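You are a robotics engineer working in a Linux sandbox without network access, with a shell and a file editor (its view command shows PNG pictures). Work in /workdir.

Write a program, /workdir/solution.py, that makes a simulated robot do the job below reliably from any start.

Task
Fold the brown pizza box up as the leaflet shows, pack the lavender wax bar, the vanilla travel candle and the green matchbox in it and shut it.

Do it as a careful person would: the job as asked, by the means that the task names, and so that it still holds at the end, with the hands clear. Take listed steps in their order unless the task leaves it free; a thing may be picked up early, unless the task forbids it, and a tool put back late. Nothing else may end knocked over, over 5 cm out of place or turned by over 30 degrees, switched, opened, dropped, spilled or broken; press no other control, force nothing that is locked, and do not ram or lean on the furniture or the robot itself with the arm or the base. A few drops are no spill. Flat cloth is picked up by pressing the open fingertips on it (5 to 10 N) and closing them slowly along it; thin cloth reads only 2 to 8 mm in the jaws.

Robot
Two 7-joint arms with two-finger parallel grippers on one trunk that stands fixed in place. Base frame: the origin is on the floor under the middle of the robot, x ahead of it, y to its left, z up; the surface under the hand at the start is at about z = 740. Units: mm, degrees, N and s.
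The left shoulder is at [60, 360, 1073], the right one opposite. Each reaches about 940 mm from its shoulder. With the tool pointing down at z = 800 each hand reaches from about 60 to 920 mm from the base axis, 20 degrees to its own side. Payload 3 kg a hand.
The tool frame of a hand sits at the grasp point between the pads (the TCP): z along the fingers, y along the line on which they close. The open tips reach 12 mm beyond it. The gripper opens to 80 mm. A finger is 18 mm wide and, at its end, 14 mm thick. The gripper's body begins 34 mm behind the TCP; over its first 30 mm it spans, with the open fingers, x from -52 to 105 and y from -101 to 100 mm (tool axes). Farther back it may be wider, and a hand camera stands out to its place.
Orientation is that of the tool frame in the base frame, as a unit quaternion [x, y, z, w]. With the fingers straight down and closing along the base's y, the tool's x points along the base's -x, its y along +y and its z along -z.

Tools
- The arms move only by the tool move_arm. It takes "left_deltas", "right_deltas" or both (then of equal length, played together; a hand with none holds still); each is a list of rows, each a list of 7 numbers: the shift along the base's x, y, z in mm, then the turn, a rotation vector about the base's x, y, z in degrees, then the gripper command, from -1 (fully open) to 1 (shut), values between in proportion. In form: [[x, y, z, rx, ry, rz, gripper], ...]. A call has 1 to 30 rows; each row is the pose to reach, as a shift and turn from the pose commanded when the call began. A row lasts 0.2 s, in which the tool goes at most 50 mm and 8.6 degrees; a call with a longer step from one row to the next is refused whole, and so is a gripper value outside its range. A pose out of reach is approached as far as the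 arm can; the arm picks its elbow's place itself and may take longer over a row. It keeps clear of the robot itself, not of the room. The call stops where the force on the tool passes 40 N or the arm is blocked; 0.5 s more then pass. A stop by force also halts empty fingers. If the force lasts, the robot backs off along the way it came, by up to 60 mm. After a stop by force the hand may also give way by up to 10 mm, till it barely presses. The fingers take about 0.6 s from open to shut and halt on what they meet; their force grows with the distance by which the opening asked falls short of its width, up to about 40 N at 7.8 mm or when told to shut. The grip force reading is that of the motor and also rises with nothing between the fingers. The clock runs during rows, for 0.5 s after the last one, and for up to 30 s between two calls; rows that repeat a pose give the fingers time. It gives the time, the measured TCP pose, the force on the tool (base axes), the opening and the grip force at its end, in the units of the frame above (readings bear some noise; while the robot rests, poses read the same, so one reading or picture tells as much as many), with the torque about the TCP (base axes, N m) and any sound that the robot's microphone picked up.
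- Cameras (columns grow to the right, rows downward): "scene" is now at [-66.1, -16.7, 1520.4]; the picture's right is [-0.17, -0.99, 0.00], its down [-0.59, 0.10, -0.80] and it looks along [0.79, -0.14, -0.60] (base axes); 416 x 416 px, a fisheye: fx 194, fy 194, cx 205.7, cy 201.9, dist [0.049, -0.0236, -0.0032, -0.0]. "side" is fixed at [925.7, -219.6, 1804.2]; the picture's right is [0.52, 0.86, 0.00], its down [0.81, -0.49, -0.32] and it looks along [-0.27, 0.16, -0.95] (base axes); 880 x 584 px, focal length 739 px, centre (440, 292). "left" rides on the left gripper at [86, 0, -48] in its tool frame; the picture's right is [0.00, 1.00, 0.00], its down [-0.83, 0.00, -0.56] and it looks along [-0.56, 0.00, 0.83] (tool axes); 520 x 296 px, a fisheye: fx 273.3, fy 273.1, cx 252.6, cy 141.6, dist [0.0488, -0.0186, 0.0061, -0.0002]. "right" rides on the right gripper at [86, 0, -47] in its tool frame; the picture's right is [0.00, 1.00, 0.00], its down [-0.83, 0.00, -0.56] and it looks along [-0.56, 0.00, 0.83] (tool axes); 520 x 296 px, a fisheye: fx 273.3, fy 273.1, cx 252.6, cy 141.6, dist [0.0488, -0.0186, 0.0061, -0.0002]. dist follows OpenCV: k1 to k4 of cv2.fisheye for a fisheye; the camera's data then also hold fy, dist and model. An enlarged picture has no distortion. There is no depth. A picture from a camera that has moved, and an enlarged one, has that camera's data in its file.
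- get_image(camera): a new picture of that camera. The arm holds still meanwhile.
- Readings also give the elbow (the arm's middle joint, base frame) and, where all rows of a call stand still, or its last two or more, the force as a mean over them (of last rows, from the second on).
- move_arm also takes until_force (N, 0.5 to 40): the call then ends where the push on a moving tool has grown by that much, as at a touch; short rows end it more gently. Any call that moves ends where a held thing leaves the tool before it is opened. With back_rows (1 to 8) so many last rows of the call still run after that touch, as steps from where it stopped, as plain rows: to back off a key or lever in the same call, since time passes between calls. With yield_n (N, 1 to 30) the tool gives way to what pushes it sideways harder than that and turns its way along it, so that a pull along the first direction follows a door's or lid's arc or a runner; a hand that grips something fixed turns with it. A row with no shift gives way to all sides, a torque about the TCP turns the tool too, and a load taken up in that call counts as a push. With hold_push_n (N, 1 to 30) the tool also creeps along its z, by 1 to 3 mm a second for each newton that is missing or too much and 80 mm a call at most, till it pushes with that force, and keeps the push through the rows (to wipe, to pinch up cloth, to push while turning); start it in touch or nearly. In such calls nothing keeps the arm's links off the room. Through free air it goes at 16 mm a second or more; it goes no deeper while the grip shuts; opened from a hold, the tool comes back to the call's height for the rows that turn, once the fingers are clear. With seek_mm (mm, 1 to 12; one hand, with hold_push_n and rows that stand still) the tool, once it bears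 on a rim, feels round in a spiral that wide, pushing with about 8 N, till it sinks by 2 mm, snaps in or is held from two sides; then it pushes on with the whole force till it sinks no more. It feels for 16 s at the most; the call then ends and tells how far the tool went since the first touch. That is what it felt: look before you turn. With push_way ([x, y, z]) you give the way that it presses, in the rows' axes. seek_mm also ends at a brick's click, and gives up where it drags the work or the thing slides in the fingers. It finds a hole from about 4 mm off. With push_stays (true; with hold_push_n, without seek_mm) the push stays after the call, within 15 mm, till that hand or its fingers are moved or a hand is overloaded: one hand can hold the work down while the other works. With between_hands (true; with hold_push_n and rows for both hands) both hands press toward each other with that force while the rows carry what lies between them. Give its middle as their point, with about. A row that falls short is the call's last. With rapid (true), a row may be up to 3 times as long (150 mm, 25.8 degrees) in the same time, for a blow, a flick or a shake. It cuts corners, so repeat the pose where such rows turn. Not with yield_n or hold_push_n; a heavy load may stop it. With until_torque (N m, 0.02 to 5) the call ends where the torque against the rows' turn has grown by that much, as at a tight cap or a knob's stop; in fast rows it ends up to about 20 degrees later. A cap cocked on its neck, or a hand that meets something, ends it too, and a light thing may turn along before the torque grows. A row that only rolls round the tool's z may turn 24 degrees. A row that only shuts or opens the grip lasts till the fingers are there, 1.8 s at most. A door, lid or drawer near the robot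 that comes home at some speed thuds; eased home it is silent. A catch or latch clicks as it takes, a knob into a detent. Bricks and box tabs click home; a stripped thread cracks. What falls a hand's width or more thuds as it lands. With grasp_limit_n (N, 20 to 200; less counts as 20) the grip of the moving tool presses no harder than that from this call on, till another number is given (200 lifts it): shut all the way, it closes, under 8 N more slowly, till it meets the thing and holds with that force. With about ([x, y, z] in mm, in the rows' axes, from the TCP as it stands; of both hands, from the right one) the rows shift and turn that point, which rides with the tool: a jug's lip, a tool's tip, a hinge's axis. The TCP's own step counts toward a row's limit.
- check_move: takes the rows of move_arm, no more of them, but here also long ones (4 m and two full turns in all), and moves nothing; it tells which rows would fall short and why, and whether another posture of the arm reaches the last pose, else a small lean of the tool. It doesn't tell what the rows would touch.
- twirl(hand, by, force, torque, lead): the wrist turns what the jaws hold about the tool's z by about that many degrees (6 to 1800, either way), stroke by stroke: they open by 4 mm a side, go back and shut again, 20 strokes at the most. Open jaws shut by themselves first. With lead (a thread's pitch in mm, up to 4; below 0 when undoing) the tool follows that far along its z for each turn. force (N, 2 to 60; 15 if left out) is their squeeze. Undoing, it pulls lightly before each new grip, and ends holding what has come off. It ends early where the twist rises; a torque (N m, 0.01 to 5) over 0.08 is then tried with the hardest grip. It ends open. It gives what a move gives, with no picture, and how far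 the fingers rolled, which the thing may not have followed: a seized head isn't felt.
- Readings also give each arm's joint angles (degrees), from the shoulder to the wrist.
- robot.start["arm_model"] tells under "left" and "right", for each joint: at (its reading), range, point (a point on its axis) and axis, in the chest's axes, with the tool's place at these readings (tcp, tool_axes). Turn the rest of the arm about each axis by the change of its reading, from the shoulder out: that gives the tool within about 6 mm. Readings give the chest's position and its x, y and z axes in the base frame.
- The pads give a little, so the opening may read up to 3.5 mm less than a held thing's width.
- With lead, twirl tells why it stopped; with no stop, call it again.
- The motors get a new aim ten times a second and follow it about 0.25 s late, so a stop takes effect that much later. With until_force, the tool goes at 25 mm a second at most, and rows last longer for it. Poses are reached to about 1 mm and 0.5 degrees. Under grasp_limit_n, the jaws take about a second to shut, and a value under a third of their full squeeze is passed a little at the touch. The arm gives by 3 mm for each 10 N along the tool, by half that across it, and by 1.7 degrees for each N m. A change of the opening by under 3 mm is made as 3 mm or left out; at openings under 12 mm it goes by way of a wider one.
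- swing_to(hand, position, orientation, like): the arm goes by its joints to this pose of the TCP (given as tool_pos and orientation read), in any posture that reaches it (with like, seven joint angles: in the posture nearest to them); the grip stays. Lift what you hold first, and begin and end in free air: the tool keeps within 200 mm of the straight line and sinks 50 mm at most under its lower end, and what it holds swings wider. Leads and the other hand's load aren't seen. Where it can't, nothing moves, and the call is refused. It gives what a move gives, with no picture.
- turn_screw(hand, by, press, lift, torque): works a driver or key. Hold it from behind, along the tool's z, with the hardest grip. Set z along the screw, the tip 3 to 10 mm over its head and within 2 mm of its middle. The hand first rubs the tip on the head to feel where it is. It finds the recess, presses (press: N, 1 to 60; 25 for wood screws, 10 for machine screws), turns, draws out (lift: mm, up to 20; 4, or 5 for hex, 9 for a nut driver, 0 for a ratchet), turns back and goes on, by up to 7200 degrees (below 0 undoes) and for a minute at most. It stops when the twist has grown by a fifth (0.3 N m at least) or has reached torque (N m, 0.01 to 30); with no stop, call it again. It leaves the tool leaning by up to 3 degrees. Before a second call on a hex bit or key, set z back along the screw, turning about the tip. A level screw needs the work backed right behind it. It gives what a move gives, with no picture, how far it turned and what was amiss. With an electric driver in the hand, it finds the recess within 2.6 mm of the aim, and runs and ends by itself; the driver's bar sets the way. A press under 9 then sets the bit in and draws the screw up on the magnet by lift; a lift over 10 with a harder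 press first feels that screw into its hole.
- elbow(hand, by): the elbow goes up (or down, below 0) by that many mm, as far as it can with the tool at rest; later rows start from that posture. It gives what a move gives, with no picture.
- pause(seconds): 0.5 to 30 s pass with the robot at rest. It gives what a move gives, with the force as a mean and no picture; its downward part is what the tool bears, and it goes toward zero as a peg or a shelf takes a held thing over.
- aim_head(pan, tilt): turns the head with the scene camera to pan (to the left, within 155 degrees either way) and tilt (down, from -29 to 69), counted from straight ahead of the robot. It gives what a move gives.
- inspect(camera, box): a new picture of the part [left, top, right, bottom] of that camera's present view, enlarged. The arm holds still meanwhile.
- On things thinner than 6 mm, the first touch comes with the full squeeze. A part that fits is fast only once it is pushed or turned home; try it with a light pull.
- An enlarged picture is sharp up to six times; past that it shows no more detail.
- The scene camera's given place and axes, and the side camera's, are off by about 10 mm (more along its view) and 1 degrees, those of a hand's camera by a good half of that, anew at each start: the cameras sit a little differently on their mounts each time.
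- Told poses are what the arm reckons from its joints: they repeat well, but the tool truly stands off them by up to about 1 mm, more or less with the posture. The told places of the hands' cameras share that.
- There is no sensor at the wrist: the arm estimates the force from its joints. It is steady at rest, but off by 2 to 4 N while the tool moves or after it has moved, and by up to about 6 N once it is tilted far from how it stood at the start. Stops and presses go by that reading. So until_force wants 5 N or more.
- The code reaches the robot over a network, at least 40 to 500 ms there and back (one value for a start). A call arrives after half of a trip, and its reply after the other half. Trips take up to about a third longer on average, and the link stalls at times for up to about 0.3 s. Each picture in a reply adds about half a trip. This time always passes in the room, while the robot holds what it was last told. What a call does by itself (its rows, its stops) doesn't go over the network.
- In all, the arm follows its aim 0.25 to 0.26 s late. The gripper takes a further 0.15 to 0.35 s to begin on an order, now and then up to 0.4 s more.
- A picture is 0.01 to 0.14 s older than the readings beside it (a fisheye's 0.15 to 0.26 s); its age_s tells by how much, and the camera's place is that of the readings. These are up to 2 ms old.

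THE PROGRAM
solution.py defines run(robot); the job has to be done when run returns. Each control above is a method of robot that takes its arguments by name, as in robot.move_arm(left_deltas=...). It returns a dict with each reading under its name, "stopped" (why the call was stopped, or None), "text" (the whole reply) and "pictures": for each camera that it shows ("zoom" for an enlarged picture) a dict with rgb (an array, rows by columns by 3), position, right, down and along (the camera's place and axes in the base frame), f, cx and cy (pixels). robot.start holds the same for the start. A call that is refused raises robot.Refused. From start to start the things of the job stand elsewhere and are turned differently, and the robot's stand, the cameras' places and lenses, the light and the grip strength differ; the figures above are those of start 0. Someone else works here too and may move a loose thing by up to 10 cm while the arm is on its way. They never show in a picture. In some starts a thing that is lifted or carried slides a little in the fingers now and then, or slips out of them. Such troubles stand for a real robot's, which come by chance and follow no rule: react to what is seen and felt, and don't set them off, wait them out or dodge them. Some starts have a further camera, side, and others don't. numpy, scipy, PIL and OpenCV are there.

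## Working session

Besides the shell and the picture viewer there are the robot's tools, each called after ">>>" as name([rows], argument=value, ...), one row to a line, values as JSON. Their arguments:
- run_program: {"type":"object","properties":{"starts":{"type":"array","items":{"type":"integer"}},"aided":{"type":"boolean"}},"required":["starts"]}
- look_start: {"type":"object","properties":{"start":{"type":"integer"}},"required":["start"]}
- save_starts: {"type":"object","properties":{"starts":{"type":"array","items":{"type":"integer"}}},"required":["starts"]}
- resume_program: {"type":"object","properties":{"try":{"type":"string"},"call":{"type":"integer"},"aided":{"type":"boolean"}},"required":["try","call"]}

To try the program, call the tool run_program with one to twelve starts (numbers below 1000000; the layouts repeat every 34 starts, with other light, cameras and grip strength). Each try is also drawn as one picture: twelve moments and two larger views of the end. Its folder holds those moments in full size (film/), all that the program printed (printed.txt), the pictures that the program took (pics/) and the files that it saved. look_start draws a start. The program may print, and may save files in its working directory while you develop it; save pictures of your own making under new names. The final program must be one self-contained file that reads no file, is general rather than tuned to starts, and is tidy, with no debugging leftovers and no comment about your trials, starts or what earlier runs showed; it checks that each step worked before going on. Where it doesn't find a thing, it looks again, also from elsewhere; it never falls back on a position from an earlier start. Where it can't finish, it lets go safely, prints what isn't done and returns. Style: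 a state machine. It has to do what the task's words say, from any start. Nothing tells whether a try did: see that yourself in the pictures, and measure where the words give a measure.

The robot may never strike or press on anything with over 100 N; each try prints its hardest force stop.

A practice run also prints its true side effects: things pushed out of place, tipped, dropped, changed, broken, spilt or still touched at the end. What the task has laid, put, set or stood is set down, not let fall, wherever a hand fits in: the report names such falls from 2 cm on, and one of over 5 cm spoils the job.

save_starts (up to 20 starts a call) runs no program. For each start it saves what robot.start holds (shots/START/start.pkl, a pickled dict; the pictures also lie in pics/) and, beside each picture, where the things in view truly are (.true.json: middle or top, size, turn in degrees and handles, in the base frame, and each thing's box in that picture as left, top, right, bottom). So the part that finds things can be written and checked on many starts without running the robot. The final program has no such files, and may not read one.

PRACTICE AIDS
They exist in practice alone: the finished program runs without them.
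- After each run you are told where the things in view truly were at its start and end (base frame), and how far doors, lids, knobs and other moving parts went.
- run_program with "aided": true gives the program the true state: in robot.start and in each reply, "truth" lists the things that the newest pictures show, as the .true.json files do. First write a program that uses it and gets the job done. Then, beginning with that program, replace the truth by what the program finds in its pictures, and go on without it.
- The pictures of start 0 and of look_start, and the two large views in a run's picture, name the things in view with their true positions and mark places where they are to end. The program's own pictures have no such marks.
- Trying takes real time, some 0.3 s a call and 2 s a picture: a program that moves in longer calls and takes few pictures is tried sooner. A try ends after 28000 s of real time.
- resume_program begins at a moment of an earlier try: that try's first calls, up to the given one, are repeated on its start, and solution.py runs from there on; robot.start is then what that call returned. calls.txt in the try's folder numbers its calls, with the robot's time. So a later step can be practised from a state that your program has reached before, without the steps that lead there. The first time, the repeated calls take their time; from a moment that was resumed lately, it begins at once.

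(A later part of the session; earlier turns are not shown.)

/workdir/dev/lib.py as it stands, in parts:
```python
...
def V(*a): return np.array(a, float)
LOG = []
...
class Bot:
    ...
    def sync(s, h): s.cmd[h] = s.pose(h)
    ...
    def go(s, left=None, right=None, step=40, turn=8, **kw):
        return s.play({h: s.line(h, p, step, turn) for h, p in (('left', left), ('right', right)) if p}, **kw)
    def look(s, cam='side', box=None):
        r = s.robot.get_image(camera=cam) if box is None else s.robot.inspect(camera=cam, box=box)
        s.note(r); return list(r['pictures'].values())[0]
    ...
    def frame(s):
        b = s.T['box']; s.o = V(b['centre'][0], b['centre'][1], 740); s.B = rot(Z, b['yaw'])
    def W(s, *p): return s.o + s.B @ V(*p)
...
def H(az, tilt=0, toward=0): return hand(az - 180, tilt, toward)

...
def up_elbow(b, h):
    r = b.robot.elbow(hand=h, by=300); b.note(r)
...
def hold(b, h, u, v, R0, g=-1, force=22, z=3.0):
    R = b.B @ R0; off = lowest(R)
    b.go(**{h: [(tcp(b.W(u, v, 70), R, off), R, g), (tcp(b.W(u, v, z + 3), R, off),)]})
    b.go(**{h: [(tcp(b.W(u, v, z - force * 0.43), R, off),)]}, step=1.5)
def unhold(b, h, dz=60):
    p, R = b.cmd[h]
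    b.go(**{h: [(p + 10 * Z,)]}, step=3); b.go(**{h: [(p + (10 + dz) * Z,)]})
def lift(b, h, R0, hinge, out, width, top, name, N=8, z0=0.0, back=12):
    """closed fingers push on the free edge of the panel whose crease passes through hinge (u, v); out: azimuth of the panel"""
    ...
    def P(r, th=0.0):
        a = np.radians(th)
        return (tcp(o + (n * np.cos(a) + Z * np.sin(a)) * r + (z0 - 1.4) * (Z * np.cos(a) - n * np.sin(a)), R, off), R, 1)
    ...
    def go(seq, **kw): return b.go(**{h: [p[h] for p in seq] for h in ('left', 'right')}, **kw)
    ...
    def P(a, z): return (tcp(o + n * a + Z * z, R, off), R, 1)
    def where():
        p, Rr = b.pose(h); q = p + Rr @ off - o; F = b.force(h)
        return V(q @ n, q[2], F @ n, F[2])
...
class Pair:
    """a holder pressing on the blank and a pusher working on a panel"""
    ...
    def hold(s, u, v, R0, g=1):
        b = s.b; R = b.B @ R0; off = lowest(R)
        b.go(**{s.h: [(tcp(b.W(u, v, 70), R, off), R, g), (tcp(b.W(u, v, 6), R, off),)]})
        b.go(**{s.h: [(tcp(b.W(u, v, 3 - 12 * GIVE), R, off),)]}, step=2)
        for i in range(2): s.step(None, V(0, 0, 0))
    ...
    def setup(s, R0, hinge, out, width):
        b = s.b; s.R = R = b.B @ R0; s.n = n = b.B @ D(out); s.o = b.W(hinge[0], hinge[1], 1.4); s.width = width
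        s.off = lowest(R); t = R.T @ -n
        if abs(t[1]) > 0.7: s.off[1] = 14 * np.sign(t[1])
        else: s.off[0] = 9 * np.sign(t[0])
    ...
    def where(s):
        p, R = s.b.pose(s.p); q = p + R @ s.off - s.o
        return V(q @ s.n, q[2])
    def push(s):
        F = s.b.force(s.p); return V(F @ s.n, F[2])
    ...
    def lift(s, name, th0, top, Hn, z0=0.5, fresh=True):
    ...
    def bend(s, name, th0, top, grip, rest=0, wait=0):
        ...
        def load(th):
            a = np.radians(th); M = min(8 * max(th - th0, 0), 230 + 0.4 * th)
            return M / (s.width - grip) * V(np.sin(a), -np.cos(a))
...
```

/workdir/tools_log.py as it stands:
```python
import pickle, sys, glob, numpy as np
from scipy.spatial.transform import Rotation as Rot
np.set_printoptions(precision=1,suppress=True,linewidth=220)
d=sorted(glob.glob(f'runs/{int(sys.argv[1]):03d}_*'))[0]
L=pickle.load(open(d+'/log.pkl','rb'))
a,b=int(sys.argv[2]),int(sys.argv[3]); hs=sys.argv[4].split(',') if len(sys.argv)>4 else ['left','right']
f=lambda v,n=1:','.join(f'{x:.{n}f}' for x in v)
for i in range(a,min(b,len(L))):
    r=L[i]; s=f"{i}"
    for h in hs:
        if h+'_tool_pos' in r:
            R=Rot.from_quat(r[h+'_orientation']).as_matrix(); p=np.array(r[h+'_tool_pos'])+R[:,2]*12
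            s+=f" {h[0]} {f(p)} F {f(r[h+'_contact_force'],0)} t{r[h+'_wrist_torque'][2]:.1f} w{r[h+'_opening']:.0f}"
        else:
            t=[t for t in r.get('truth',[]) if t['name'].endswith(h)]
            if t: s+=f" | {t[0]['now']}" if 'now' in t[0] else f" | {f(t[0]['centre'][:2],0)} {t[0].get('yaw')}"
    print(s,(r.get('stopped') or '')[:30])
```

```bash
cd /workdir; cat dev/lib.py; cat mk.sh
```

```text
import numpy as np, cv2, pickle, re
from collections import defaultdict
from scipy.spatial.transform import Rotation as Rot
from PIL import Image
np.set_printoptions(precision=1, suppress=True, linewidth=200)
def rot(axis, deg):
    a = np.asarray(axis, float)
    return Rot.from_rotvec(a / np.linalg.norm(a) * np.radians(deg)).as_matrix()
X, Y, Z = np.eye(3)
DOWN = np.diag([-1., 1., -1.])
def V(*a): return np.array(a, float)
LOG = []
class Abort(Exception): pass
class Bot:
    def __init__(s, robot):
        s.robot = robot; s.r = robot.start; s.cmd = {}; s.g = {}
        for h in ('left', 'right'):
            s.sync(h); s.g[h] = -1.0 if s.r[h + '_opening'] > 78 else 1.0 if s.r[h+'_opening']<2 else 1 - s.r[h+'_opening']/40
        s.T = defaultdict(lambda: {'now': np.nan}); s.said = set(); s.stops = 0; s.quiet = False; s.strict = True; s.note(s.r)
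    def note(s, r):
        s.r = r if 'left_tool_pos' in r else s.r
        LOG.append({k: v for k, v in r.items() if k not in ('pictures', 'arm_model')})
        tr = r.get('truth')
        if tr is not None:
            for t in (tr['things'] if isinstance(tr, dict) else tr):
                s.T[t['name'].replace('brown pizza box', '').strip() or 'box'] = t
            s.seen = [t['name'].replace('brown pizza box', '').strip() or 'box' for t in (tr['things'] if isinstance(tr, dict) else tr)]
    def pose(s, h):
        return np.array(s.r[h + '_tool_pos'], float), Rot.from_quat(s.r[h + '_orientation']).as_matrix()
    def force(s, h): return np.array(s.r[h + '_contact_force'], float)
    def sync(s, h): s.cmd[h] = s.pose(h)
    def play(s, paths, **kw):
        n = max(len(p) for p in paths.values())
        paths = {h: list(p) + [p[-1]] * (n - len(p)) for h, p in paths.items()}
        for a in range(0, n, 30):
            args = {}
            for h, path in paths.items():
                p0, R0 = s.cmd[h]
                args[h + '_deltas'] = [[*map(float, p - p0), *map(float, np.degrees(Rot.from_matrix(R @ R0.T).as_rotvec())), float(g)] for p, R, g in path[a:a + 30]]
            r = s.robot.move_arm(**args, **kw); s.note(r)
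            for h, path in paths.items():
                p, R, g = path[a:a + 30][-1]; s.cmd[h] = (p, R); s.g[h] = g
            if r['stopped']:
                s.sync('left'); s.sync('right')
                s.stops += 1
                if not s.quiet: print('STOP', r['stopped'][:75])
                if s.strict: raise Abort
                return r
            odd = [l for l in r['text'].split('\n') if not re.match(r'(time_s|left_|right_|chest|head pan|truth|left joints|right joints|stops so far)', l)]
            if 'out of reach' in r['text']:
                s.sync('left'); s.sync('right'); print('SHORT', ' | '.join(odd)[:300]); raise Abort
            if odd and ' '.join(odd).strip() not in s.said:
                s.said.add(' '.join(odd).strip()); print('TEXT', ' | '.join(odd)[:300])
        return r
    def line(s, h, pts, step=40, turn=8):
        p0, R0 = s.cmd[h]; g = s.g[h]; out = []
        for pt in pts:
            p = np.asarray(pt[0], float); R = pt[1] if len(pt) > 1 and pt[1] is not None else R0
            g = pt[2] if len(pt) > 2 else g
            w = Rot.from_matrix(R @ R0.T).as_rotvec()
            n = max(1, int(np.ceil(max(np.linalg.norm(p - p0) / step, np.degrees(np.linalg.norm(w)) / turn))))
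            for i in range(1, n + 1):
                out.append((p0 + (p - p0) * i / n, Rot.from_rotvec(w * i / n).as_matrix() @ R0, g))
            p0, R0 = p, R
        return out
    def go(s, left=None, right=None, step=40, turn=8, **kw):
        return s.play({h: s.line(h, p, step, turn) for h, p in (('left', left), ('right', right)) if p}, **kw)
    def look(s, cam='side', box=None):
        r = s.robot.get_image(camera=cam) if box is None else s.robot.inspect(camera=cam, box=box)
        s.note(r); return list(r['pictures'].values())[0]
    def ang(s, *names):
        return ' '.join(f"{n}={s.T[n]['now']:.0f}{'' if n in s.seen else '?'}" for n in names if n in s.T)
    def frame(s):
        b = s.T['box']; s.o = V(b['centre'][0], b['centre'][1], 740); s.B = rot(Z, b['yaw'])
    def W(s, *p): return s.o + s.B @ V(*p)
    def L(s, p): return s.B.T @ (np.asarray(p) - s.o)
def hand(yaw=0, tilt=0, toward=0):
    """fingers down, camera toward azimuth 180+yaw; the body leans by tilt toward azimuth 'toward'"""
    a = np.radians(toward)
    return rot([-np.sin(a), np.cos(a), 0], tilt) @ rot(Z, yaw) @ DOWN
def tcp(tip, R, off=(0, 0, 12)): return np.asarray(tip, float) - R @ V(*off)
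def tipz(b, h):
    p, R = b.pose(h); return b.L(p + R @ V(0, 0, 12))
def show(b, tag, *names):
    t = b.T['box']
    print(tag, 'L', tipz(b, 'left'), b.B.T @ b.force('left'), 'R', tipz(b, 'right'), b.B.T @ b.force('right'), b.L(t['centre']), t['yaw'], t['tilt'], b.ang(*names))
def H(az, tilt=0, toward=0): return hand(az - 180, tilt, toward)

def park(b, *hands):
    b.go(**{h: [(V(450, 420 if h == 'left' else -420, 1000), H(90 if h == 'left' else 270), -1)] for h in hands})

def check(b, **paths):
    args = {}
    for h, path in paths.items():
        p0, R0 = b.cmd[h]
        args[h + '_deltas'] = [[*map(float, q[0] - p0), *map(float, np.degrees(Rot.from_matrix(q[1] @ R0.T).as_rotvec())), float(b.g[h])] for q in path]
    return b.robot.check_move(**args)

def run(robot):
    try: main(robot)
    except Abort: print('aborted')
    finally: pickle.dump(LOG, open('log.pkl', 'wb'))
def up_elbow(b, h):
    r = b.robot.elbow(hand=h, by=300); b.note(r)
def D(az): return V(np.cos(np.radians(az)), np.sin(np.radians(az)), 0)
def lowest(R):
    return V(9 * np.sign(-R[2, 0]) if abs(R[2, 0]) > 0.02 else 0, 0, 12)
def hold(b, h, u, v, R0, g=-1, force=22, z=3.0):
    R = b.B @ R0; off = lowest(R)
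    b.go(**{h: [(tcp(b.W(u, v, 70), R, off), R, g), (tcp(b.W(u, v, z + 3), R, off),)]})
    b.go(**{h: [(tcp(b.W(u, v, z - force * 0.43), R, off),)]}, step=1.5)
def unhold(b, h, dz=60):
    p, R = b.cmd[h]
    b.go(**{h: [(p + 10 * Z,)]}, step=3); b.go(**{h: [(p + (10 + dz) * Z,)]})
def lift(b, h, R0, hinge, out, width, top, name, N=8, z0=0.0, back=12):
    """closed fingers push on the free edge of the panel whose crease passes through hinge (u, v); out: azimuth of the panel"""
    R = b.B @ R0; n = b.B @ D(out); o = b.W(hinge[0], hinge[1], 1.4)
    off = lowest(R); t = R.T @ -n
    if abs(t[1]) > 0.7: off[1] = 14 * np.sign(t[1])
    else: off[0] = 9 * np.sign(t[0])
    def P(r, th=0.0):
        a = np.radians(th)
        return (tcp(o + (n * np.cos(a) + Z * np.sin(a)) * r + (z0 - 1.4) * (Z * np.cos(a) - n * np.sin(a)), R, off), R, 1)
    side = D(90 if h == 'left' else 270) * 40
    b.go(**{h: [(P(width + 7)[0] + 60 * Z + side, R, 1), (P(width + 7)[0] + 25 * Z,), (P(width + 6)[0] + 5 * Z,)]})
    b.go(**{h: [P(width + 4)]}, step=2)
    f0 = b.force(h) @ n
    r = width - 1
    for i in range(8):
        b.go(**{h: [P(r)]}, step=1.5)
        f = b.force(h) @ n
        if f >= N - 0.7: break
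        r -= np.clip((N - f) * 0.5, 0.7, 3)
    msg = f'{name}: r {r:.1f} f {f:.1f}'
    last = 0
    for th in list(np.arange(10, top - 4, 12)) + [top]:
        k = int(np.ceil((th - last) / 3)); r2 = r - np.clip((N - f) * 0.45, -1, 2.5) - (1.0 if last < 20 else 0.3)
        b.go(**{h: [P(q, a) for q, a in zip(np.linspace(r, r2, k + 1)[1:], np.linspace(last, th, k + 1)[1:])]}); last = th; r = r2
        F = b.force(h); a = np.radians(th); f = F @ (n * np.cos(a) + Z * np.sin(a))
        msg += f" | {th:.0f}: {b.T[name]['now']:.0f} r{r:.0f} {f:.0f},{F @ (Z * np.cos(a) - n * np.sin(a)):.0f}"
    b.go(**{h: [P(r, a) for a in np.linspace(top, top - 20, 5)[1:]] + [P(width + 8, top - 20)]}, step=4)
    b.go(**{h: [(b.cmd[h][0] + 25 * Z + side,)]})
    print(msg, '| rest', b.T[name]['now'], b.L(b.T['box']['centre'])[:2], b.T['box']['yaw'])
def radial(b, az, hinge, out, th, r, g, lean=None):
    """pose with the fingers pointing down a panel at th degrees, their tips r from its crease"""
    n = b.B @ D(out); a = np.radians(th); R = b.B @ H(az, 90 - (th if lean is None else lean), out)
    return (tcp(b.W(hinge[0], hinge[1], 1.4) + (n * np.cos(a) + Z * np.sin(a)) * r, R), R, g)

def drag(b, goal, yaw, force=11, pts=((10, -40), (20, 200))):
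    b.frame(); o0 = b.o.copy(); a0 = b.T['box']['yaw']; o1 = V(goal[0], goal[1], 740)
    hands = (('right', pts[0], H(270, 15, 270)), ('left', pts[1], H(90, 10, 90)))
    def poses(t, z):
        B = rot(Z, a0 + (yaw - a0) * t); o = o0 + (o1 - o0) * t
        return {h: (tcp(o + B @ V(*q, z), B @ R0, lowest(R0)), B @ R0, 1) for h, q, R0 in hands}
    def go(seq, **kw): return b.go(**{h: [p[h] for p in seq] for h in ('left', 'right')}, **kw)
    go([poses(0, 80), poses(0, 7)]); z = 3 - 0.43 * force
    go([poses(0, z)], step=1.5); show(b, 'press')
    n = int(max(np.linalg.norm(o1 - o0), abs(yaw - a0) * 3) / 8) + 1
    go([poses(t, z) for t in np.linspace(0, 1, n + 1)[1:]]); show(b, 'dragged')
    go([poses(1, 8)], step=3); go([poses(1, 80)])
    print('drag error', V(*b.T['box']['centre'][:2]) - goal, b.T['box']['yaw'] - yaw); b.frame()
def pusher(b, h, R0, hinge, out):
    R = b.B @ R0; n = b.B @ D(out); o = b.W(hinge[0], hinge[1], 1.4)
    off = lowest(R); t = R.T @ -n
    if abs(t[1]) > 0.7: off[1] = 14 * np.sign(t[1])
    else: off[0] = 9 * np.sign(t[0])
    def P(a, z): return (tcp(o + n * a + Z * z, R, off), R, 1)
    def where():
        p, Rr = b.pose(h); q = p + Rr @ off - o; F = b.force(h)
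        return V(q @ n, q[2], F @ n, F[2])
    return P, where
def arc(th, width, grip):
    """place (outward, up) of the fingers' leading lower edge for a panel at th degrees"""
    a = np.radians(th); c, s = np.cos(a), np.sin(a)
    if th < 90: return width * c + 1.5 * s, width * s - 1.5 * c - grip
    return (width - grip) * c + 1.5 * s, (width - grip) * s - 1.5 * c
def sweep(P, a, z, width, grip, step=5):
    return [P(*arc(t, width, grip)) for t in np.linspace(a, z, int(abs(z - a) / step) + 2)]

def retry(b, fn, n=4):
    for i in range(n):
        try: return fn()
        except Abort:
            b.strict = False
            for h in ('left', 'right'):
                p, R = b.cmd[h]
                if p[2] < 860: b.go(**{h: [(V(p[0], p[1], 860),)]})
            b.strict = True; b.frame()
    raise Abort
def drag2(b, goal, yaw, force=10, pts=((10, -40), (20, 200))):
    for it in range(5):
        b.frame(); o0 = b.o.copy(); a0 = b.T['box']['yaw']; o1 = V(goal[0], goal[1], 740)
        if np.linalg.norm(o1 - o0) < 8 and abs(a0 - yaw) < 2.5: return
        hands = (('right', pts[0], H(270, 15, 270)), ('left', pts[1], H(90, 10, 90)))
        def poses(t, z):
            B = rot(Z, a0 + (yaw - a0) * t); o = o0 + (o1 - o0) * t
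            return {h: (tcp(o + B @ V(*q, z), B @ R0, lowest(R0)), B @ R0, 1) for h, q, R0 in hands}
        def go(seq, **kw): return b.go(**{h: [p[h] for p in seq] for h in ('left', 'right')}, **kw)
        b.strict = False
        go([poses(0, 40), poses(0, 7)]); z = 3 - 0.43 * force
        go([poses(0, z)], step=1.5)
        n = int(max(np.linalg.norm(o1 - o0), abs(yaw - a0) * 3) / 8) + 1
        go([poses(t, z) for t in np.linspace(0, 1.08, n + 1)[1:]])
        b.go(**{h: [(b.cmd[h][0] + 10 * Z,)] for h in ('left', 'right')}, step=3)
        b.go(**{h: [(b.cmd[h][0] + 30 * Z,)] for h in ('left', 'right')})
        b.strict = True
        print('drag error', V(*b.T['box']['centre'][:2]) - goal, b.T['box']['yaw'] - yaw); b.frame()

GIVE = 0.42
class Pair:
    """a holder pressing on the blank and a pusher working on a panel"""
    def __init__(s, b, holder='right', pusher='left', press=22): s.b = b; s.h = holder; s.p = pusher; s.press = press
    def hold(s, u, v, R0, g=1):
        b = s.b; R = b.B @ R0; off = lowest(R)
        b.go(**{s.h: [(tcp(b.W(u, v, 70), R, off), R, g), (tcp(b.W(u, v, 6), R, off),)]})
        b.go(**{s.h: [(tcp(b.W(u, v, 3 - 12 * GIVE), R, off),)]}, step=2)
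        for i in range(2): s.step(None, V(0, 0, 0))
    def step(s, path, push):
        """plays the pusher's rows while the holder takes up the push expected at their end (force on the pusher)"""
        b = s.b; want = V(-push[0], -push[1], s.press or 0)
        p, R = b.cmd[s.h]; d = (b.force(s.h) - want) * GIVE * 0.8
        n = len(path) if path else 2
        rows = {s.h: [(p + d * (i + 1) / n, R, b.g[s.h]) for i in range(n)]}
        if s.press is None: rows = {}
        if path: rows[s.p] = path
        b.play(rows)
    def setup(s, R0, hinge, out, width):
        b = s.b; s.R = R = b.B @ R0; s.n = n = b.B @ D(out); s.o = b.W(hinge[0], hinge[1], 1.4); s.width = width
        s.off = lowest(R); t = R.T @ -n
        if abs(t[1]) > 0.7: s.off[1] = 14 * np.sign(t[1])
        else: s.off[0] = 9 * np.sign(t[0])
    def P(s, q, extra=0): return (tcp(s.o + s.n * q[0] + Z * q[1] + extra, s.R, s.off), s.R, 1)
    def where(s):
        p, R = s.b.pose(s.p); q = p + R @ s.off - s.o
        return V(q @ s.n, q[2])
    def push(s):
        F = s.b.force(s.p); return V(F @ s.n, F[2])
    def corner(s, th):
        a = np.radians(th); return V(s.width * np.cos(a) + 1.5 * np.sin(a), s.width * np.sin(a) - 1.5 * np.cos(a))
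    def aim(s, Hn):
        if s.press is None: return Hn * s.n
        d = s.b.pose(s.p)[0] + s.R @ s.off - s.b.pose(s.h)[0]; d[2] = 0
        t = d - s.n * (d @ s.n)
        return Hn * (s.n + t / max(d @ s.n, 1.4 * np.linalg.norm(t)))
    def lift(s, name, th0, top, Hn, z0=0.5, fresh=True):
        b = s.b; c = s.corner(th0); q = V(c[0] + 6, z0 - 1.4); e = V(0, 0, 0)
        if fresh: b.go(**{s.p: [s.P(q + V(1, 60)), s.P(q + V(0, 8))]})
        b.go(**{s.p: [s.P(q)]}, step=3)
        q[0] -= 4
        def lack(Hn):
            d = (b.force(s.p) - s.aim(Hn)) * GIVE * 0.8; d[2] = 0
            return d
        for i in range(10):
            f = s.push()[0]
            if f > Hn - 1: break
            want = min(Hn, f + 7) if f >= 2.5 else 0
            d = lack(want) if want else -3 * s.n
            s.step([s.P(q, e + d / 2), s.P(q, e + d)], s.aim(want or 2)); e += d
        msg = f'{name}: at {s.where()} f {b.B.T @ b.force(s.p)} hold {b.B.T @ b.force(s.h)}'
        last = th0
        for th in np.linspace(th0, top, int((top - th0) / 16) + 2)[1:]:
            d = np.clip(lack(Hn), -2, 2)
            s.step([s.P(q + s.corner(last + (th - last) * t) - c, e + d * t) for t in np.linspace(0, 1, 5)[1:]], s.aim(Hn)); last = th; e += d
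            msg += f" | {th:.0f}: {b.T[name]['now']:.0f} {s.where()} {s.push()}"
        p = s.P(q + s.corner(top) - c, e)[0]; p1 = s.P(q + V(6, 8))[0]
        s.step([(p + (p1 - p) * t, s.R, 1) for t in np.linspace(0, 1, 9)[1:]], V(0, 0, 0))
        print(msg, '| rest', b.T[name]['now'], b.L(b.T['box']['centre'])[:2], b.T['box']['yaw'])
        return b.T[name]['now']
    def edge(s, th, grip):
        a = np.radians(th); c, sn = np.cos(a), np.sin(a)
        if th < 90: return s.corner(th) - V(0, grip)
        return V((s.width - grip) * c + 1.5 * sn, (s.width - grip) * sn - 1.5 * c)
    def bend(s, name, th0, top, grip, rest=0, wait=0):
        b = s.b; last = th0; err = V(0, 0); msg = name
        b.go(**{s.p: [s.P(s.edge(th0, grip) + V(5, 0))]}, step=10)
        def load(th):
            a = np.radians(th); M = min(8 * max(th - th0, 0), 230 + 0.4 * th)
            return M / (s.width - grip) * V(np.sin(a), -np.cos(a))
        for th in np.linspace(th0, top, int((top - th0) / 20) + 2)[1:]:
            s.step([s.P(s.edge(a, grip) - GIVE * load(a) + err) for a in np.linspace(last, th, 5)[1:]], s.aim(load(th)[0])); last = th
            err += 0.7 * (s.edge(th, grip) - s.where())
            msg += f" | {th:.0f}:{b.T[name]['now']:.0f} {s.push()}"
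        if wait:
            b.note(b.robot.pause(seconds=wait)); msg += f" later {b.T[name]['now']} {s.push()}"
        th1 = rest or 0.6 * (top - 15) - 10
        ths = np.linspace(top, th1, 10)[1:]
        s.step([s.P(s.edge(a, grip) + (err - GIVE * load(top)) * (a - th1) / (top - th1)) for a in ths], V(0, 0, 0))
        print(msg, '| rest', b.T[name]['now'], b.L(b.T['box']['centre'])[:2], b.T['box']['yaw'])
        return b.T[name]['now']



def ear(b, h, name, R0, su, sv, top=150, r=37, wait=6, z=30):
    b.frame(); R = b.B @ R0
    def P(th, extra=0, z=z):
        a = np.radians(th); along = V(-su * np.sin(a), sv * np.cos(a), 0); m = V(su * np.cos(a), sv * np.sin(a), 0)
        m = b.B @ m; t = R.T @ m; gap = 9 * abs(t[0]) + 14 * abs(t[1]) + 1.5 + extra
        return (tcp(b.W(su * 86, sv * 84.3, z) + b.B @ along * r + m * gap, R), R, 1)
    b.go(**{h: [P(0, 14, 90), P(0, 14)]}); msg = name; last = 0
    for th in (45, 90, top):
        b.go(**{h: [P(a) for a in np.linspace(last, th, 6)[1:]]}); last = th
        msg += f" | {th}: {b.T[name]['now']:.0f} side {b.T[name.split()[0] + ' side']['now']:.0f} {np.linalg.norm(b.force(h)):.0f}N {b.L(b.T['box']['centre'])} {b.T['box']['yaw']}"
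    if wait: b.note(b.robot.pause(seconds=wait))
    b.go(**{h: [P(a) for a in np.linspace(top, 70, 8)[1:]] + [P(70, 0, 90)]})
    print(msg, 'rest', b.ang(name, name.split()[0] + ' side'), b.L(b.T['box']['centre'])[:2], b.T['box']['yaw'])
def pinch(b, h, su, v, R0, z=26, out=7):
    b.frame(); R = b.B @ rot(Y, su * out) @ R0; u = su * (81.5 + z * np.tan(np.radians(out)))
    b.go(**{h: [(tcp(b.W(u + su * 6, v, 90), R), R, 0), (tcp(b.W(u, v, z), R),)]})
    b.go(**{h: [(b.cmd[h][0], R, 1)]})
    print('pinched', b.r[h + '_opening'], b.force(h), b.L(b.T['box']['centre']), b.T['box']['yaw'], b.T['box']['tilt'])
def release(b, h):
    p, R = b.cmd[h]
    b.go(**{h: [(p, R, 0.2)]}); b.go(**{h: [(p + 70 * Z,)]})
#!/bin/sh
cd /workdir; cat dev/lib.py dev/$1.py > solution.py; python3 -m py_compile solution.py
```

```bash
cd /workdir; for e in e16 e17 e18 e18b e20 e21; do echo "#### $e"; cat dev/$e.py; done; python3 tools_log.py 44 66 74
```

```text
#### e16
def main(robot):
    b = Bot(robot); b.frame(); print(b.o); park(b, 'left', 'right')
    drag2(b, (552, 110), 0, 6); b.go(left=[(b.W(0, 300, 100),)], right=[(b.W(0, -60, 100),)])
    RH = H(270, 15, 270); RP = H(90, 15, 90); k = Pair(b)
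    def first(name, s, out, v):
        b.go(left=[(b.W(140 * s, 200, 100), b.B @ RP, 1)]); up_elbow(b, 'left')
        k.hold(0, -v, RH); b.frame(); k.setup(RP, (81.5 * s, v), out, 48.1)
        b.go(left=[(b.W(140 * s, 80, 100),)])
        if s > 0:
            th = k.lift(name, 0, 30, 13, 0.5)
            th = k.lift(name, th, 55, 8, 1.5, fresh=False)
        else: k.lift(name, 0, 55, 8, -9)
        b.go(left=[(b.W(150 * s, 70, 100),), (b.W(130 * s, 200, 100),)]); up_elbow(b, 'left'); unhold(b, 'right')
        if b.T[name]['now'] < 12: raise Abort
    retry(b, lambda: first('left side', -1, 180, 38), 2)
    retry(b, lambda: first('right side', 1, 0, 28), 2)
    print('calls', len(LOG))
    b.frame(); k.hold(0, -168, RH)
    for name, s, out, tops in (('right side', 1, 0, ((130, 10),)), ('left side', -1, 180, ((130, 30),))):
        b.frame(); k.setup(RP, (81.5 * s, -30), out, 48.1)
        th = b.T[name]['now']
        b.go(left=[(b.W(s * 140, 60, 100), b.B @ RP), k.P(V(k.edge(th, 10)[0] + 8, 70))])
        for top, wait in tops:
            th = k.bend(name, th, top, 10, wait=wait)
        b.go(left=[(b.cmd['left'][0] + 50 * Z,), (b.W(s * 100, 150, 110),)]); up_elbow(b, 'left')
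    print('calls', len(LOG)); b.frame()
    ear(k, 'left back ear', H(90, 5, 90), -1, 1)
    ear(k, 'right back ear', H(90, 10, 150), 1, 1, wait=10)
    unhold(b, 'right', 90); b.go(right=[(b.W(0, -250, 120),)])
    k = Pair(b, 'left', 'right', 12); k.hold(0, 190, RP); b.frame()
    ear(k, 'left front ear', H(270, 5, 270), -1, -1, top=150)
    ear(k, 'right front ear', H(270, 10, 210), 1, -1, top=150, wait=10)
    unhold(b, 'left', 90); print('calls', len(LOG))
    park(b, 'left', 'right'); b.look('side')
#### e17
def main(robot):
    b = Bot(robot); b.frame()
    unhold(b, 'right', 80); b.sync('right')
    for su, name in ((-1, 'left'), (1, 'right')):
        b.go(left=[(b.W(su * 100, 170, 110),)])
        pinch(b, 'right', su, -45, H(270, 15, 270))
        ear(b, 'left', name + ' back ear', H(90, 10, 90), su, 1)
        release(b, 'right')
    for su, name in ((-1, 'left'), (1, 'right')):
        b.go(right=[(b.W(su * 100, -170, 110),)])
        pinch(b, 'left', su, 45, H(90, 15, 90))
        ear(b, 'right', name + ' front ear', H(270, 10, 270), su, -1)
        if su < 0: release(b, 'left')
    b.go(right=[(b.W(0, -220, 110),)]); print('calls', len(LOG))
    b.look('side')
#### e18
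def main(robot):
    b = Bot(robot); b.frame(); b.g['left'] = 1; b.g['right'] = 1
    names = ('front wall', 'wall top', 'inner wall', 'right side', 'left front ear', 'right front ear')
    def tell(tag):
        p, R = b.pose('right'); t = b.T['box']
        print(tag, b.L(p + 12 * R[:, 2])[1:], 'w', b.r['right_opening'], 'F', (b.B.T @ b.force('right')), '|', ' '.join(f"{b.T[n]['now']:.0f}{'' if n in b.seen else '?'}" for n in names), '|', b.L(t['centre']), t['yaw'], t['tilt'], b.r.get('sound') or '')
    release(b, 'left'); pinch(b, 'left', -1, 55, H(90, 25, 90), out=0); b.frame(); print(len(LOG))
    k = Pair(b, 'left', 'right', None); k.setup(H(180), (-45, -86.5), 270, 103.1)
    th = k.lift('front wall', 0, 42, 9, 0.5); tell('lifted')
    if th < 5: raise Abort
    print(len(LOG))
    R = b.B @ H(180)
    def P(a, z, w=0, lead=True):
        v = -86.5 - a - (13 if lead else 0) - w / 2
        return (tcp(b.W(0, v, z + 1.4), R), R, 1 - w / 40)
    def A(th, r): return P(r * np.cos(np.radians(th)), r * np.sin(np.radians(th)))
    b.go(right=[P(108, 6)])
    last = 6
    for th in (30, 60, 85, 100):
        b.go(right=[A(a, np.interp(a, (6, 45), (99, 84))) for a in np.linspace(last, th, 6)[1:]]); last = th; tell(f'up {th}')
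    def T(ph, r): return -3 - r * np.sin(np.radians(ph)) + 1.5 * np.cos(np.radians(ph)), 48 + r * np.cos(np.radians(ph)) + 1.5 * np.sin(np.radians(ph))
    last = 20
    for ph in (50, 80):
        b.go(right=[P(*T(a, 39)) for a in np.linspace(last, ph, 6)[1:]]); last = ph; tell(f'over {ph}')
    a, z = T(80, 39)
    b.go(right=[P(a, z, w) for w in np.linspace(0, 46, 10)]); tell('open')
    def Dn(ph, r, gap):
        a = -6.8 - r * np.sin(np.radians(ph)) + 1.5 * np.cos(np.radians(ph)); z = 48 + r * np.cos(np.radians(ph)) + 1.5 * np.sin(np.radians(ph))
        return P(a, z, gap - a, False)
    last = 85
    for ph, gap in ((110, 12), (125, 3), (140, 2), (155, 1.5), (170, 1.5), (180, 1)):
        b.go(right=[Dn(a, 25, gap) for a in np.linspace(last, ph, 6)[1:]]); last = ph; tell(f'down {ph}')
    b.go(right=[(b.cmd['right'][0], R, 1)]); tell('squeeze')
    b.go(right=[(b.cmd['right'][0], R, 0.4)]); tell('open')
    b.go(right=[(b.cmd['right'][0] + 70 * Z,), (b.W(0, -250, 140),)]); release(b, 'left'); b.go(left=[(b.W(0, 250, 140),)]); tell('end')
    print(len(LOG)); b.look('side')
#### e18b
def main(robot):
    b = Bot(robot); b.frame(); b.g['left'] = 1; b.g['right'] = 1
    names = ('front wall', 'wall top', 'inner wall', 'right side', 'left front ear', 'right front ear')
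    def tell(tag):
        p, R = b.pose('right'); t = b.T['box']
        print(tag, b.L(p + 12 * R[:, 2])[1:], 'w', b.r['right_opening'], 'F', (b.B.T @ b.force('right')), '|', ' '.join(f"{b.T[n]['now']:.0f}{'' if n in b.seen else '?'}" for n in names), '|', b.L(t['centre']), t['yaw'], t['tilt'], b.r.get('sound') or '')
    R = b.B @ H(180)
    def P(a, z, w=0, lead=True):
        v = -86.5 - a - (13 if lead else 0) - w / 2
        return (tcp(b.W(0, v, z + 1.4), R), R, 1 - w / 40)
    W = 50
    def A(th, r): return P(r * np.cos(np.radians(th)), r * np.sin(np.radians(th)), W)
    b.go(right=[P(112, 6, W)]); b.go(right=[P(108, 6, W)])
    last = 6
    for th in (40, 70, 105):
        b.go(right=[A(a, np.interp(a, (6, 40, 105), (100, 88, 84))) for a in np.linspace(last, th, 7)[1:]]); last = th; tell(f'up {th}')
    def T(ph, r): return -3 - r * np.sin(np.radians(ph)) + 1.5 * np.cos(np.radians(ph)), 48 + r * np.cos(np.radians(ph)) + 1.5 * np.sin(np.radians(ph))
    last = 30
    for ph in (60, 90):
        b.go(right=[P(*T(a, np.interp(a, (30, 90), (41, 50))), W) for a in np.linspace(last, ph, 6)[1:]]); last = ph; tell(f'over {ph}')
    r = 34; sag = 2
    for ph, gap in ((105, 10), (120, 7), (135, 4), (150, 2.5), (165, 1.5), (180, 1.5)):
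        a = -6.8 - r * np.sin(np.radians(ph)) + 1.5 * np.cos(np.radians(ph)); z = 48 + r * np.cos(np.radians(ph)) + 1.5 * np.sin(np.radians(ph))
        b.go(right=[P(a, z - sag, gap - a, False)], step=2); tell(f'down {ph} want {z + 1.4:.0f}')
        sag = np.clip(GIVE * b.force('right')[2], 0, 7)
    b.go(right=[(b.cmd['right'][0], R, 1)]); tell('squeeze')
    b.go(right=[(b.cmd['right'][0], R, 0.4)]); tell('open')
    b.go(right=[(b.cmd['right'][0] + 70 * Z,), (b.W(0, -250, 140),)]); release(b, 'left'); b.go(left=[(b.W(0, 250, 140),)]); tell('end')
    print(len(LOG)); b.look('side')
#### e20
def main(robot):
    b = Bot(robot); b.frame(); b.g['left'] = 1
    names = ('front wall', 'wall top', 'inner wall', 'right side', 'left front ear', 'right front ear')
    def tell(tag):
        p, R = b.pose('right'); t = b.T['box']
        print(tag, b.L(p + 12 * R[:, 2])[1:], 'w', b.r['right_opening'], b.r['right_grasp_force'], 'F', (b.B.T @ b.force('right')), '|', ' '.join(f"{b.T[n]['now']:.1f}{'' if n in b.seen else '?'}" for n in names), '|', b.L(t['centre']), t['yaw'], t['tilt'], [(k, b.r[k]) for k in b.r if 'sound' in k or 'heard' in k])
    R = b.cmd['right'][1]
    def P(v, z, w): return (tcp(b.W(0, v, z), R), R, 1 - w / 40)
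    b.go(right=[(b.cmd['right'][0] + Z,)]); b.sync('right')
    b.go(right=[P(-82.8, 11, 24)]); tell('low')
    b.go(right=[P(-82.8, 11, 0)], grasp_limit_n=20); tell('squeeze 20')
    b.note(robot.pause(seconds=3)); tell('wait')
    for z in (5, 0, -4, -7):
        b.go(right=[P(-82.8, z, 0)], step=1); tell(f'down {z}')
    b.go(right=[P(-82.8, -7, 12)]); tell('open 12')
    b.go(right=[P(-82.8, -6, 12)]); tell('open 12')
    b.go(right=[P(-82.8, -6, 15)]); tell('open 15')
    b.go(right=[P(-82.8, 12, 15)], step=3); tell('up')
    b.go(right=[P(-82.8, 12, 24)], step=3); tell('open')
    b.go(right=[(b.cmd['right'][0] + 70 * Z,), (b.W(0, -250, 140),)]); release(b, 'left'); b.go(left=[(b.W(0, 250, 140),)]); tell('end')
    b.note(robot.pause(seconds=20)); tell('later'); print(len(LOG))
#### e21
def main(robot):
    b = Bot(robot); b.frame()
    pinch(b, 'left', -1, 20, H(90, 10, 90), out=0)
    p, R = b.cmd['left']; b.go(left=[(p + V(0, -80, 1),)], step=15); release(b, 'left'); b.frame()
    RH = H(270, 12, 270); RP = H(90, 15, 90); k = Pair(b)
    b.go(left=[(b.W(-140, 330, 100), b.B @ RP, 1)], right=[(b.W(0, 100, 130), b.B @ RH, 1)]); up_elbow(b, 'left')
    k.hold(0, 162, RH); print(len(LOG), b.ang('left back ear', 'right back ear'))
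    for name, s, out in (('left lid wing', -1, 180), ('right lid wing', 1, 0)):
        b.frame(); k.setup(RP, (77 * s, 255), out, 39.5)
        b.go(left=[(b.W(130 * s, 290, 100),)])
        if s > 0:
            th = k.lift(name, 0, 32, 14, 0.5)
            th = k.lift(name, th, 58, 9, 1.5, fresh=False)
        else: th = k.lift(name, 0, 58, 9, -9)
        if th < 15: raise Abort
        k.bend(name, th, 160, 9, wait=7)
        b.go(left=[(b.cmd['left'][0] + 50 * Z,), (b.W(s * 100, 330, 110),)]); up_elbow(b, 'left'); print(len(LOG))
    name = 'lid flap'; b.frame(); k.setup(H(90), (0, 297.6), 90, 40.4)
    b.go(left=[(b.W(0, 360, 100), b.B @ H(90))])
    th = k.lift(name, 0, 32, 14, 0.5)
    th = k.lift(name, th, 58, 9, 1.5, fresh=False)
    if th < 15: raise Abort
    k.bend(name, th, 165, 9, wait=7)
    b.go(left=[(b.cmd['left'][0] + 50 * Z,), (b.W(0, 380, 130),)]); up_elbow(b, 'left')
    unhold(b, 'right', 100); b.go(right=[(b.W(0, -200, 140),)])
    print(len(LOG)); b.look('side')
66 l 609.9,277.6,754.1 F -0,1,6 t0.0 w0 r 551.5,202.0,744.7 F -4,-2,21 t-0.2 w0 
67 l 610.0,277.6,753.9 F 0,1,5 t-0.0 w0 r 551.6,202.0,744.7 F -4,-2,21 t-0.2 w0 
68 l 648.8,278.2,772.4 F 1,0,1 t0.1 w0 r 551.7,202.0,744.7 F -1,-0,20 t-0.2 w0 
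69 l 646.0,358.1,838.1 F 2,-2,2 t0.1 w0 r 551.7,202.0,744.7 F 0,1,19 t-0.1 w0 
70 l 645.5,358.7,838.2 F 2,-1,-0 t0.0 w0 r 551.7,202.0,744.7 F 0,1,19 t-0.2 w0 
71 l 547.2,391.0,827.3 F 0,0,-1 t0.1 w0 r 551.6,202.0,744.7 F 1,2,19 t-0.2 w0 
72 l 547.3,383.6,748.2 F 0,-1,0 t0.1 w0 r 551.6,202.0,744.7 F 1,2,19 t-0.2 w0 
73 l 547.6,384.1,742.2 F -2,1,4 t0.1 w1 r 551.3,201.8,745.0 F 1,-0,-1 t-0.1 w0 stopped in row 3 (left hand): 
```

```bash
cd /workdir; cat tools_log.py; python3 - <<'E'
import pickle
L=pickle.load(open('runs/044_start28/log.pkl','rb'))
print(len(L)); print(L[73]['text'][:1500]); 
for t in L[72]['truth'] if not isinstance(L[72]['truth'],dict) else L[72]['truth']['things']: print(t)
E
tail -8 runs/044_start28/calls.txt | cut -c1-600; ls runs/044_start28 runs/044_start28/film; cat runs/044_start28/printed.txt
```

```text
import pickle, sys, glob, numpy as np
from scipy.spatial.transform import Rotation as Rot
np.set_printoptions(precision=1,suppress=True,linewidth=220)
d=sorted(glob.glob(f'runs/{int(sys.argv[1]):03d}_*'))[0]
L=pickle.load(open(d+'/log.pkl','rb'))
a,b=int(sys.argv[2]),int(sys.argv[3]); hs=sys.argv[4].split(',') if len(sys.argv)>4 else ['left','right']
f=lambda v,n=1:','.join(f'{x:.{n}f}' for x in v)
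for i in range(a,min(b,len(L))):
    r=L[i]; s=f"{i}"
    for h in hs:
        if h+'_tool_pos' in r:
            R=Rot.from_quat(r[h+'_orientation']).as_matrix(); p=np.array(r[h+'_tool_pos'])+R[:,2]*12
            s+=f" {h[0]} {f(p)} F {f(r[h+'_contact_force'],0)} t{r[h+'_wrist_torque'][2]:.1f} w{r[h+'_opening']:.0f}"
        else:
            t=[t for t in r.get('truth',[]) if t['name'].endswith(h)]
            if t: s+=f" | {t[0]['now']}" if 'now' in t[0] else f" | {f(t[0]['centre'][:2],0)} {t[0].get('yaw')}"
    print(s,(r.get('stopped') or '')[:30])
74
time_s: 460.6
left_tool_pos: [547.6, 384.1, 754.2]
left_orientation: [0.698, 0.716, 0.001, 0.001]
left_contact_force: [-1.7, 1.0, 3.9]
left_wrist_torque: [-0.05, -0.12, 0.14]
left_opening: 0.6
left_grasp_force: 0.0
left_joint angles: [-9.9, 28.6, 5.3, 136.8, -10.0, 14.7, -84.1]
left_elbow: [281.0, 391.0, 1310.9]
right_tool_pos: [551.2, 199.2, 756.7]
right_orientation: [0.708, -0.697, -0.074, -0.081]
right_contact_force: [0.8, -0.5, -0.8]
right_wrist_torque: [0.07, -0.42, -0.08]
right_opening: 0.0
right_grasp_force: 25.7
right_joint angles: [33.2, 58.1, 17.6, 82.4, -11.0, 32.3, -40.5]
right_elbow: [306.0, -169.0, 1173.0]
left joints allow a turn about the tool's z of: [160.0, -250.0]
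chest position: [-0.0, -0.0, 1072.9]
chest axes: [[1.0, 0.0, 0.0001], [0.0, 1.0, 0.0001], [-0.0001, -0.0001, 1.0]]
head pan, tilt: [-30.8, 49.2]
stops so far: 2, the hardest at 40 N
stopped in row 3 (left hand): the force on the tool passed its limit at 40 N (the readings are from after the stop); the commanded pose is now the measured one
{'name': 'brown pizza box', 'centre': [553.0, 31.0, 741.0], 'size': [163.0, 173.0, 3.0], 'yaw': 1.0, 'tilt': 0, 'foot_top_z': [740.0, 743.0]}
{'name': 'lavender wax bar', 'centre': [671.0, -320.0, 749.0], 'size': [100.0, 44.0, 18.0], 'yaw': -143.0, 'tilt': 0, 'foot_top_z': [740.0, 758.0]}
{'name': 'vanilla travel candle', 'centre': [507.0, -354.0, 751.0], 'size': [54.0, 54.0, 21.0], 'yaw': -128.0, 'tilt': 0, 'foot_top_z': [740.0, 761.0]}
{'name': 'green matchbox', 'centre': [715.0, -224.0, 748.0], 'size': [56.0, 37.0, 17.0], 'yaw': -108.0, 'tilt': 0, 'foot_top_z': [740.0, 757.0]}
{'name': 'brown pizza box lid flap', 'centre': [546.0, 348.0, 742.0], 'handles': [[546.0, 361.0, 742.0]], 'moves': 'turns', 'axis': [1.0, 0.02, 0.0], 'pivot': [547.0, 329.0, 741.0], 'now': 0.2, 'shut_open': [90.0, 0.0]}
{'name': 'brown pizza box lid', 'centre': [548.0, 247.0, 741.0], 'moves': 'turns', 'axis': [1.0, 0.02, 0.0], 'pivot': [550.0, 166.0, 741.0], 'now': 0.1, 'shut_open': [90.0, 0.0]}
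{'name': 'brown pizza box back wall', 'centre': [551.0, 142.0, 741.0], 'moves': 'turns', 'axis': [1.0, 0.02, 0.0], 'pivot': [551.0, 118.0, 741.0], 'now': -0.1, 'shut_open': [90.0, 0.0]}
{'name': 'brown pizza box right lid wing', 'centre': [623.0, 252.0, 760.0], 'handles': [[622.0, 263.0, 773.0]], 'moves': 'turns', 'axis': [0.02, -1.0, 0.0], 'pivot': [625.0, 249.0, 741.0], 'now': 96.2, 'shut_open': [90.0, 0.0]}
{'name': 'brown pizza box left lid wing', 'centre': [473.0, 249.0, 760.0], 'handles': [[474.0, 260.0, 773.0]], 'moves': 'turns', 'axis': [-0.02, 1.0, 0.0], 'pivot': [471.0, 246.0, 741.0], 'now': 95.6, 'shut_open': [90.0, 0.0]}
{'name': 'brown pizza box right back ear', 'centre': [606.0, 117.0, 766.0], 'handles': [[586.0, 118.0, 762.0]], 'moves': 'turns', 'axis': [0.02, 0.0, 1.0], 'pivot': [633.0, 116.0, 766.0], 'now': 86.7, 'shut_open': [90.0, 0.0]}
{'name': 'brown pizza box left back ear', 'centre': [497.0, 115.0, 766.0], 'handles': [[517.0, 116.0, 756.0]], 'moves': 'turns', 'axis': [0.01, 0.0, -1.0], 'pivot': [470.0, 113.0, 766.0], 'now': 87.0, 'shut_open': [90.0, 0.0]}
{'name': 'brown pizza box right side', 'centre': [635.0, 33.0, 766.0], 'moves': 'turns', 'axis': [0.02, -1.0, 0.0], 'pivot': [635.0, 33.0, 741.0], 'now': 89.0, 'shut_open': [90.0, 0.0]}
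{'name': 'brown pizza box left side', 'centre': [471.0, 29.0, 766.0], 'moves': 'turns', 'axis': [-0.02, 1.0, 0.0], 'pivot': [472.0, 29.0, 742.0], 'now': 89.6, 'shut_open': [90.0, 0.0]}
{'name': 'brown pizza box inner wall', 'centre': [555.0, -49.0, 766.0], 'handles': [[555.0, -48.0, 751.0]], 'moves': 'turns', 'axis': [-1.0, -0.02, 0.0], 'pivot': [555.0, -49.0, 790.0], 'now': 92.9, 'shut_open': [90.0, 0.0]}
{'name': 'brown pizza box wall top', 'centre': [555.0, -52.0, 790.0], 'moves': 'turns', 'axis': [-1.0, -0.02, 0.0], 'pivot': [555.0, -56.0, 789.0], 'now': 86.2, 'shut_open': [90.0, 0.0]}
{'name': 'brown pizza box front wall', 'centre': [555.0, -56.0, 766.0], 'moves': 'turns', 'axis': [-1.0, -0.02, 0.0], 'pivot': [555.0, -55.0, 741.0], 'now': 89.4, 'shut_open': [90.0, 0.0]}
257 444.2 s move_arm
258 451.8 s pause
259 454.1 s move_arm
260 455.7 s move_arm
261 456.8 s elbow
262 458.0 s move_arm
263 459.2 s move_arm
264 460.6 s move_arm
runs/044_start28:
calls.txt
film
film.png
log.pkl
printed.txt
solution.py

runs/044_start28/film:
00_318s.png
01_335s.png
02_335s.png
03_353s.png
04_373s.png
05_373s.png
06_397s.png
07_397s.png
08_419s.png
09_441s.png
10_441s.png
11_461s.png
pinched 2.5 [0.4 0.7 0.3] [ 1. -0.  2.] 1.0 0
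12 left back ear=87 right back ear=87
left lid wing: at [ 40.2 -10.7] f [-9.7  5.9  3.1] hold [ 4.5 -2.9 20. ] | 14: 11 [38.8 -2.5] [ 5.5 -2.8] | 29: 25 [35.6  6.9] [ 8.2 -1.7] | 44: 42 [29.1 16.9] [9.7 0.8] | 58: 59 [20.9 24.2] [5.6 5. ] | rest 25.7 [-0. -1.] 1.0
left lid wing | 45:44 [3.7 3.7] | 64:64 [7.1 5.3] | 83:87 [3.4 1.7] | 102:104 [4.9 1.9] | 122:123 [3.5 2.9] | 141:141 [4.2 2.3] | 160:161 [2.6 4. ] later 161.5 [1.6 3.6] | rest 95.7 [0. 0.] 1.0
34
right lid wing: at [36.8  0.8] f [16.   9.4  0.6] hold [-12.4  -8.1  22.5] | 11: 11 [36.   6.5] [13.2 -1.9] | 21: 20 [34.1 13.7] [11.1 -1.1] | 32: 4 [25.4 20.4] [1.2 1.2] | rest 3.8 [2. 1.] 1.0
right lid wing: at [39.2  0.8] f [ 9.9  4.8 -0.6] hold [-10.7  -7.9  23.5] | 17: 18 [37.3  8.7] [ 7.3 -2.2] | 31: 33 [33.2 18.3] [ 9.5 -2. ] | 44: 47 [27.6 26.4] [ 6.7 -0.1] | 58: 62 [19.2 32.6] [ 5.1 -0.1] | rest 28.9 [2. 1.] 1.0
right lid wing | 48:47 [7.3 1. ] | 66:67 [7.8 3. ] | 85:87 [4.5 5.3] | 104:103 [6.5 4.1] | 123:124 [6.1 4.4] | 141:142 [6.  3.4] | 160:162 [-0.5  6.2] later 162.4 [0.1 5.4] | rest 96.3 [2. 1.] 1.0
71
STOP stopped in row 3 (left hand): the force on the tool passed its limit at 40 
aborted
```

```bash
cd /workdir; cat > dev/e22.py <<'E'
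def main(robot):
    b = Bot(robot); b.frame(); b.g['left'] = b.g['right'] = 1
    RH = H(270, 12, 270); RP = H(90, 15, 90); k = Pair(b)
    unhold(b, 'right', 10); b.sync('right'); k.hold(0, 162, RH)
    name = 'lid flap'; b.frame(); k.setup(H(90), (0, 297.6), 90, 40.4)
    b.go(left=[(b.W(0, 360, 100), b.B @ H(90))])
    b.go(left=[k.P(V(47, 4))]); b.go(left=[k.P(V(47, -4))], step=1); print('touch', k.where(), k.push())
    zc = k.where()[1] + 1.4
    th = k.lift(name, 0, 32, 14, zc + 0.3, fresh=False)
    th = k.lift(name, th, 58, 9, zc + 1.5, fresh=False)
    if th < 15: raise Abort
    k.setup(H(90, 8, 90), (0, 297.6), 90, 40.4); b.go(left=[k.P(V(50, 12))])
    k.bend(name, th, 168, 9, wait=8)
    b.go(left=[(b.cmd['left'][0] + 50 * Z,), (b.W(0, 380, 130),)]); up_elbow(b, 'left')
    unhold(b, 'right', 100); b.go(right=[(b.W(0, -200, 140),)])
    print(len(LOG)); b.look('side'); b.look('side', [250, 150, 650, 450])
E
./mk.sh e22
```

```text
(no output)
```

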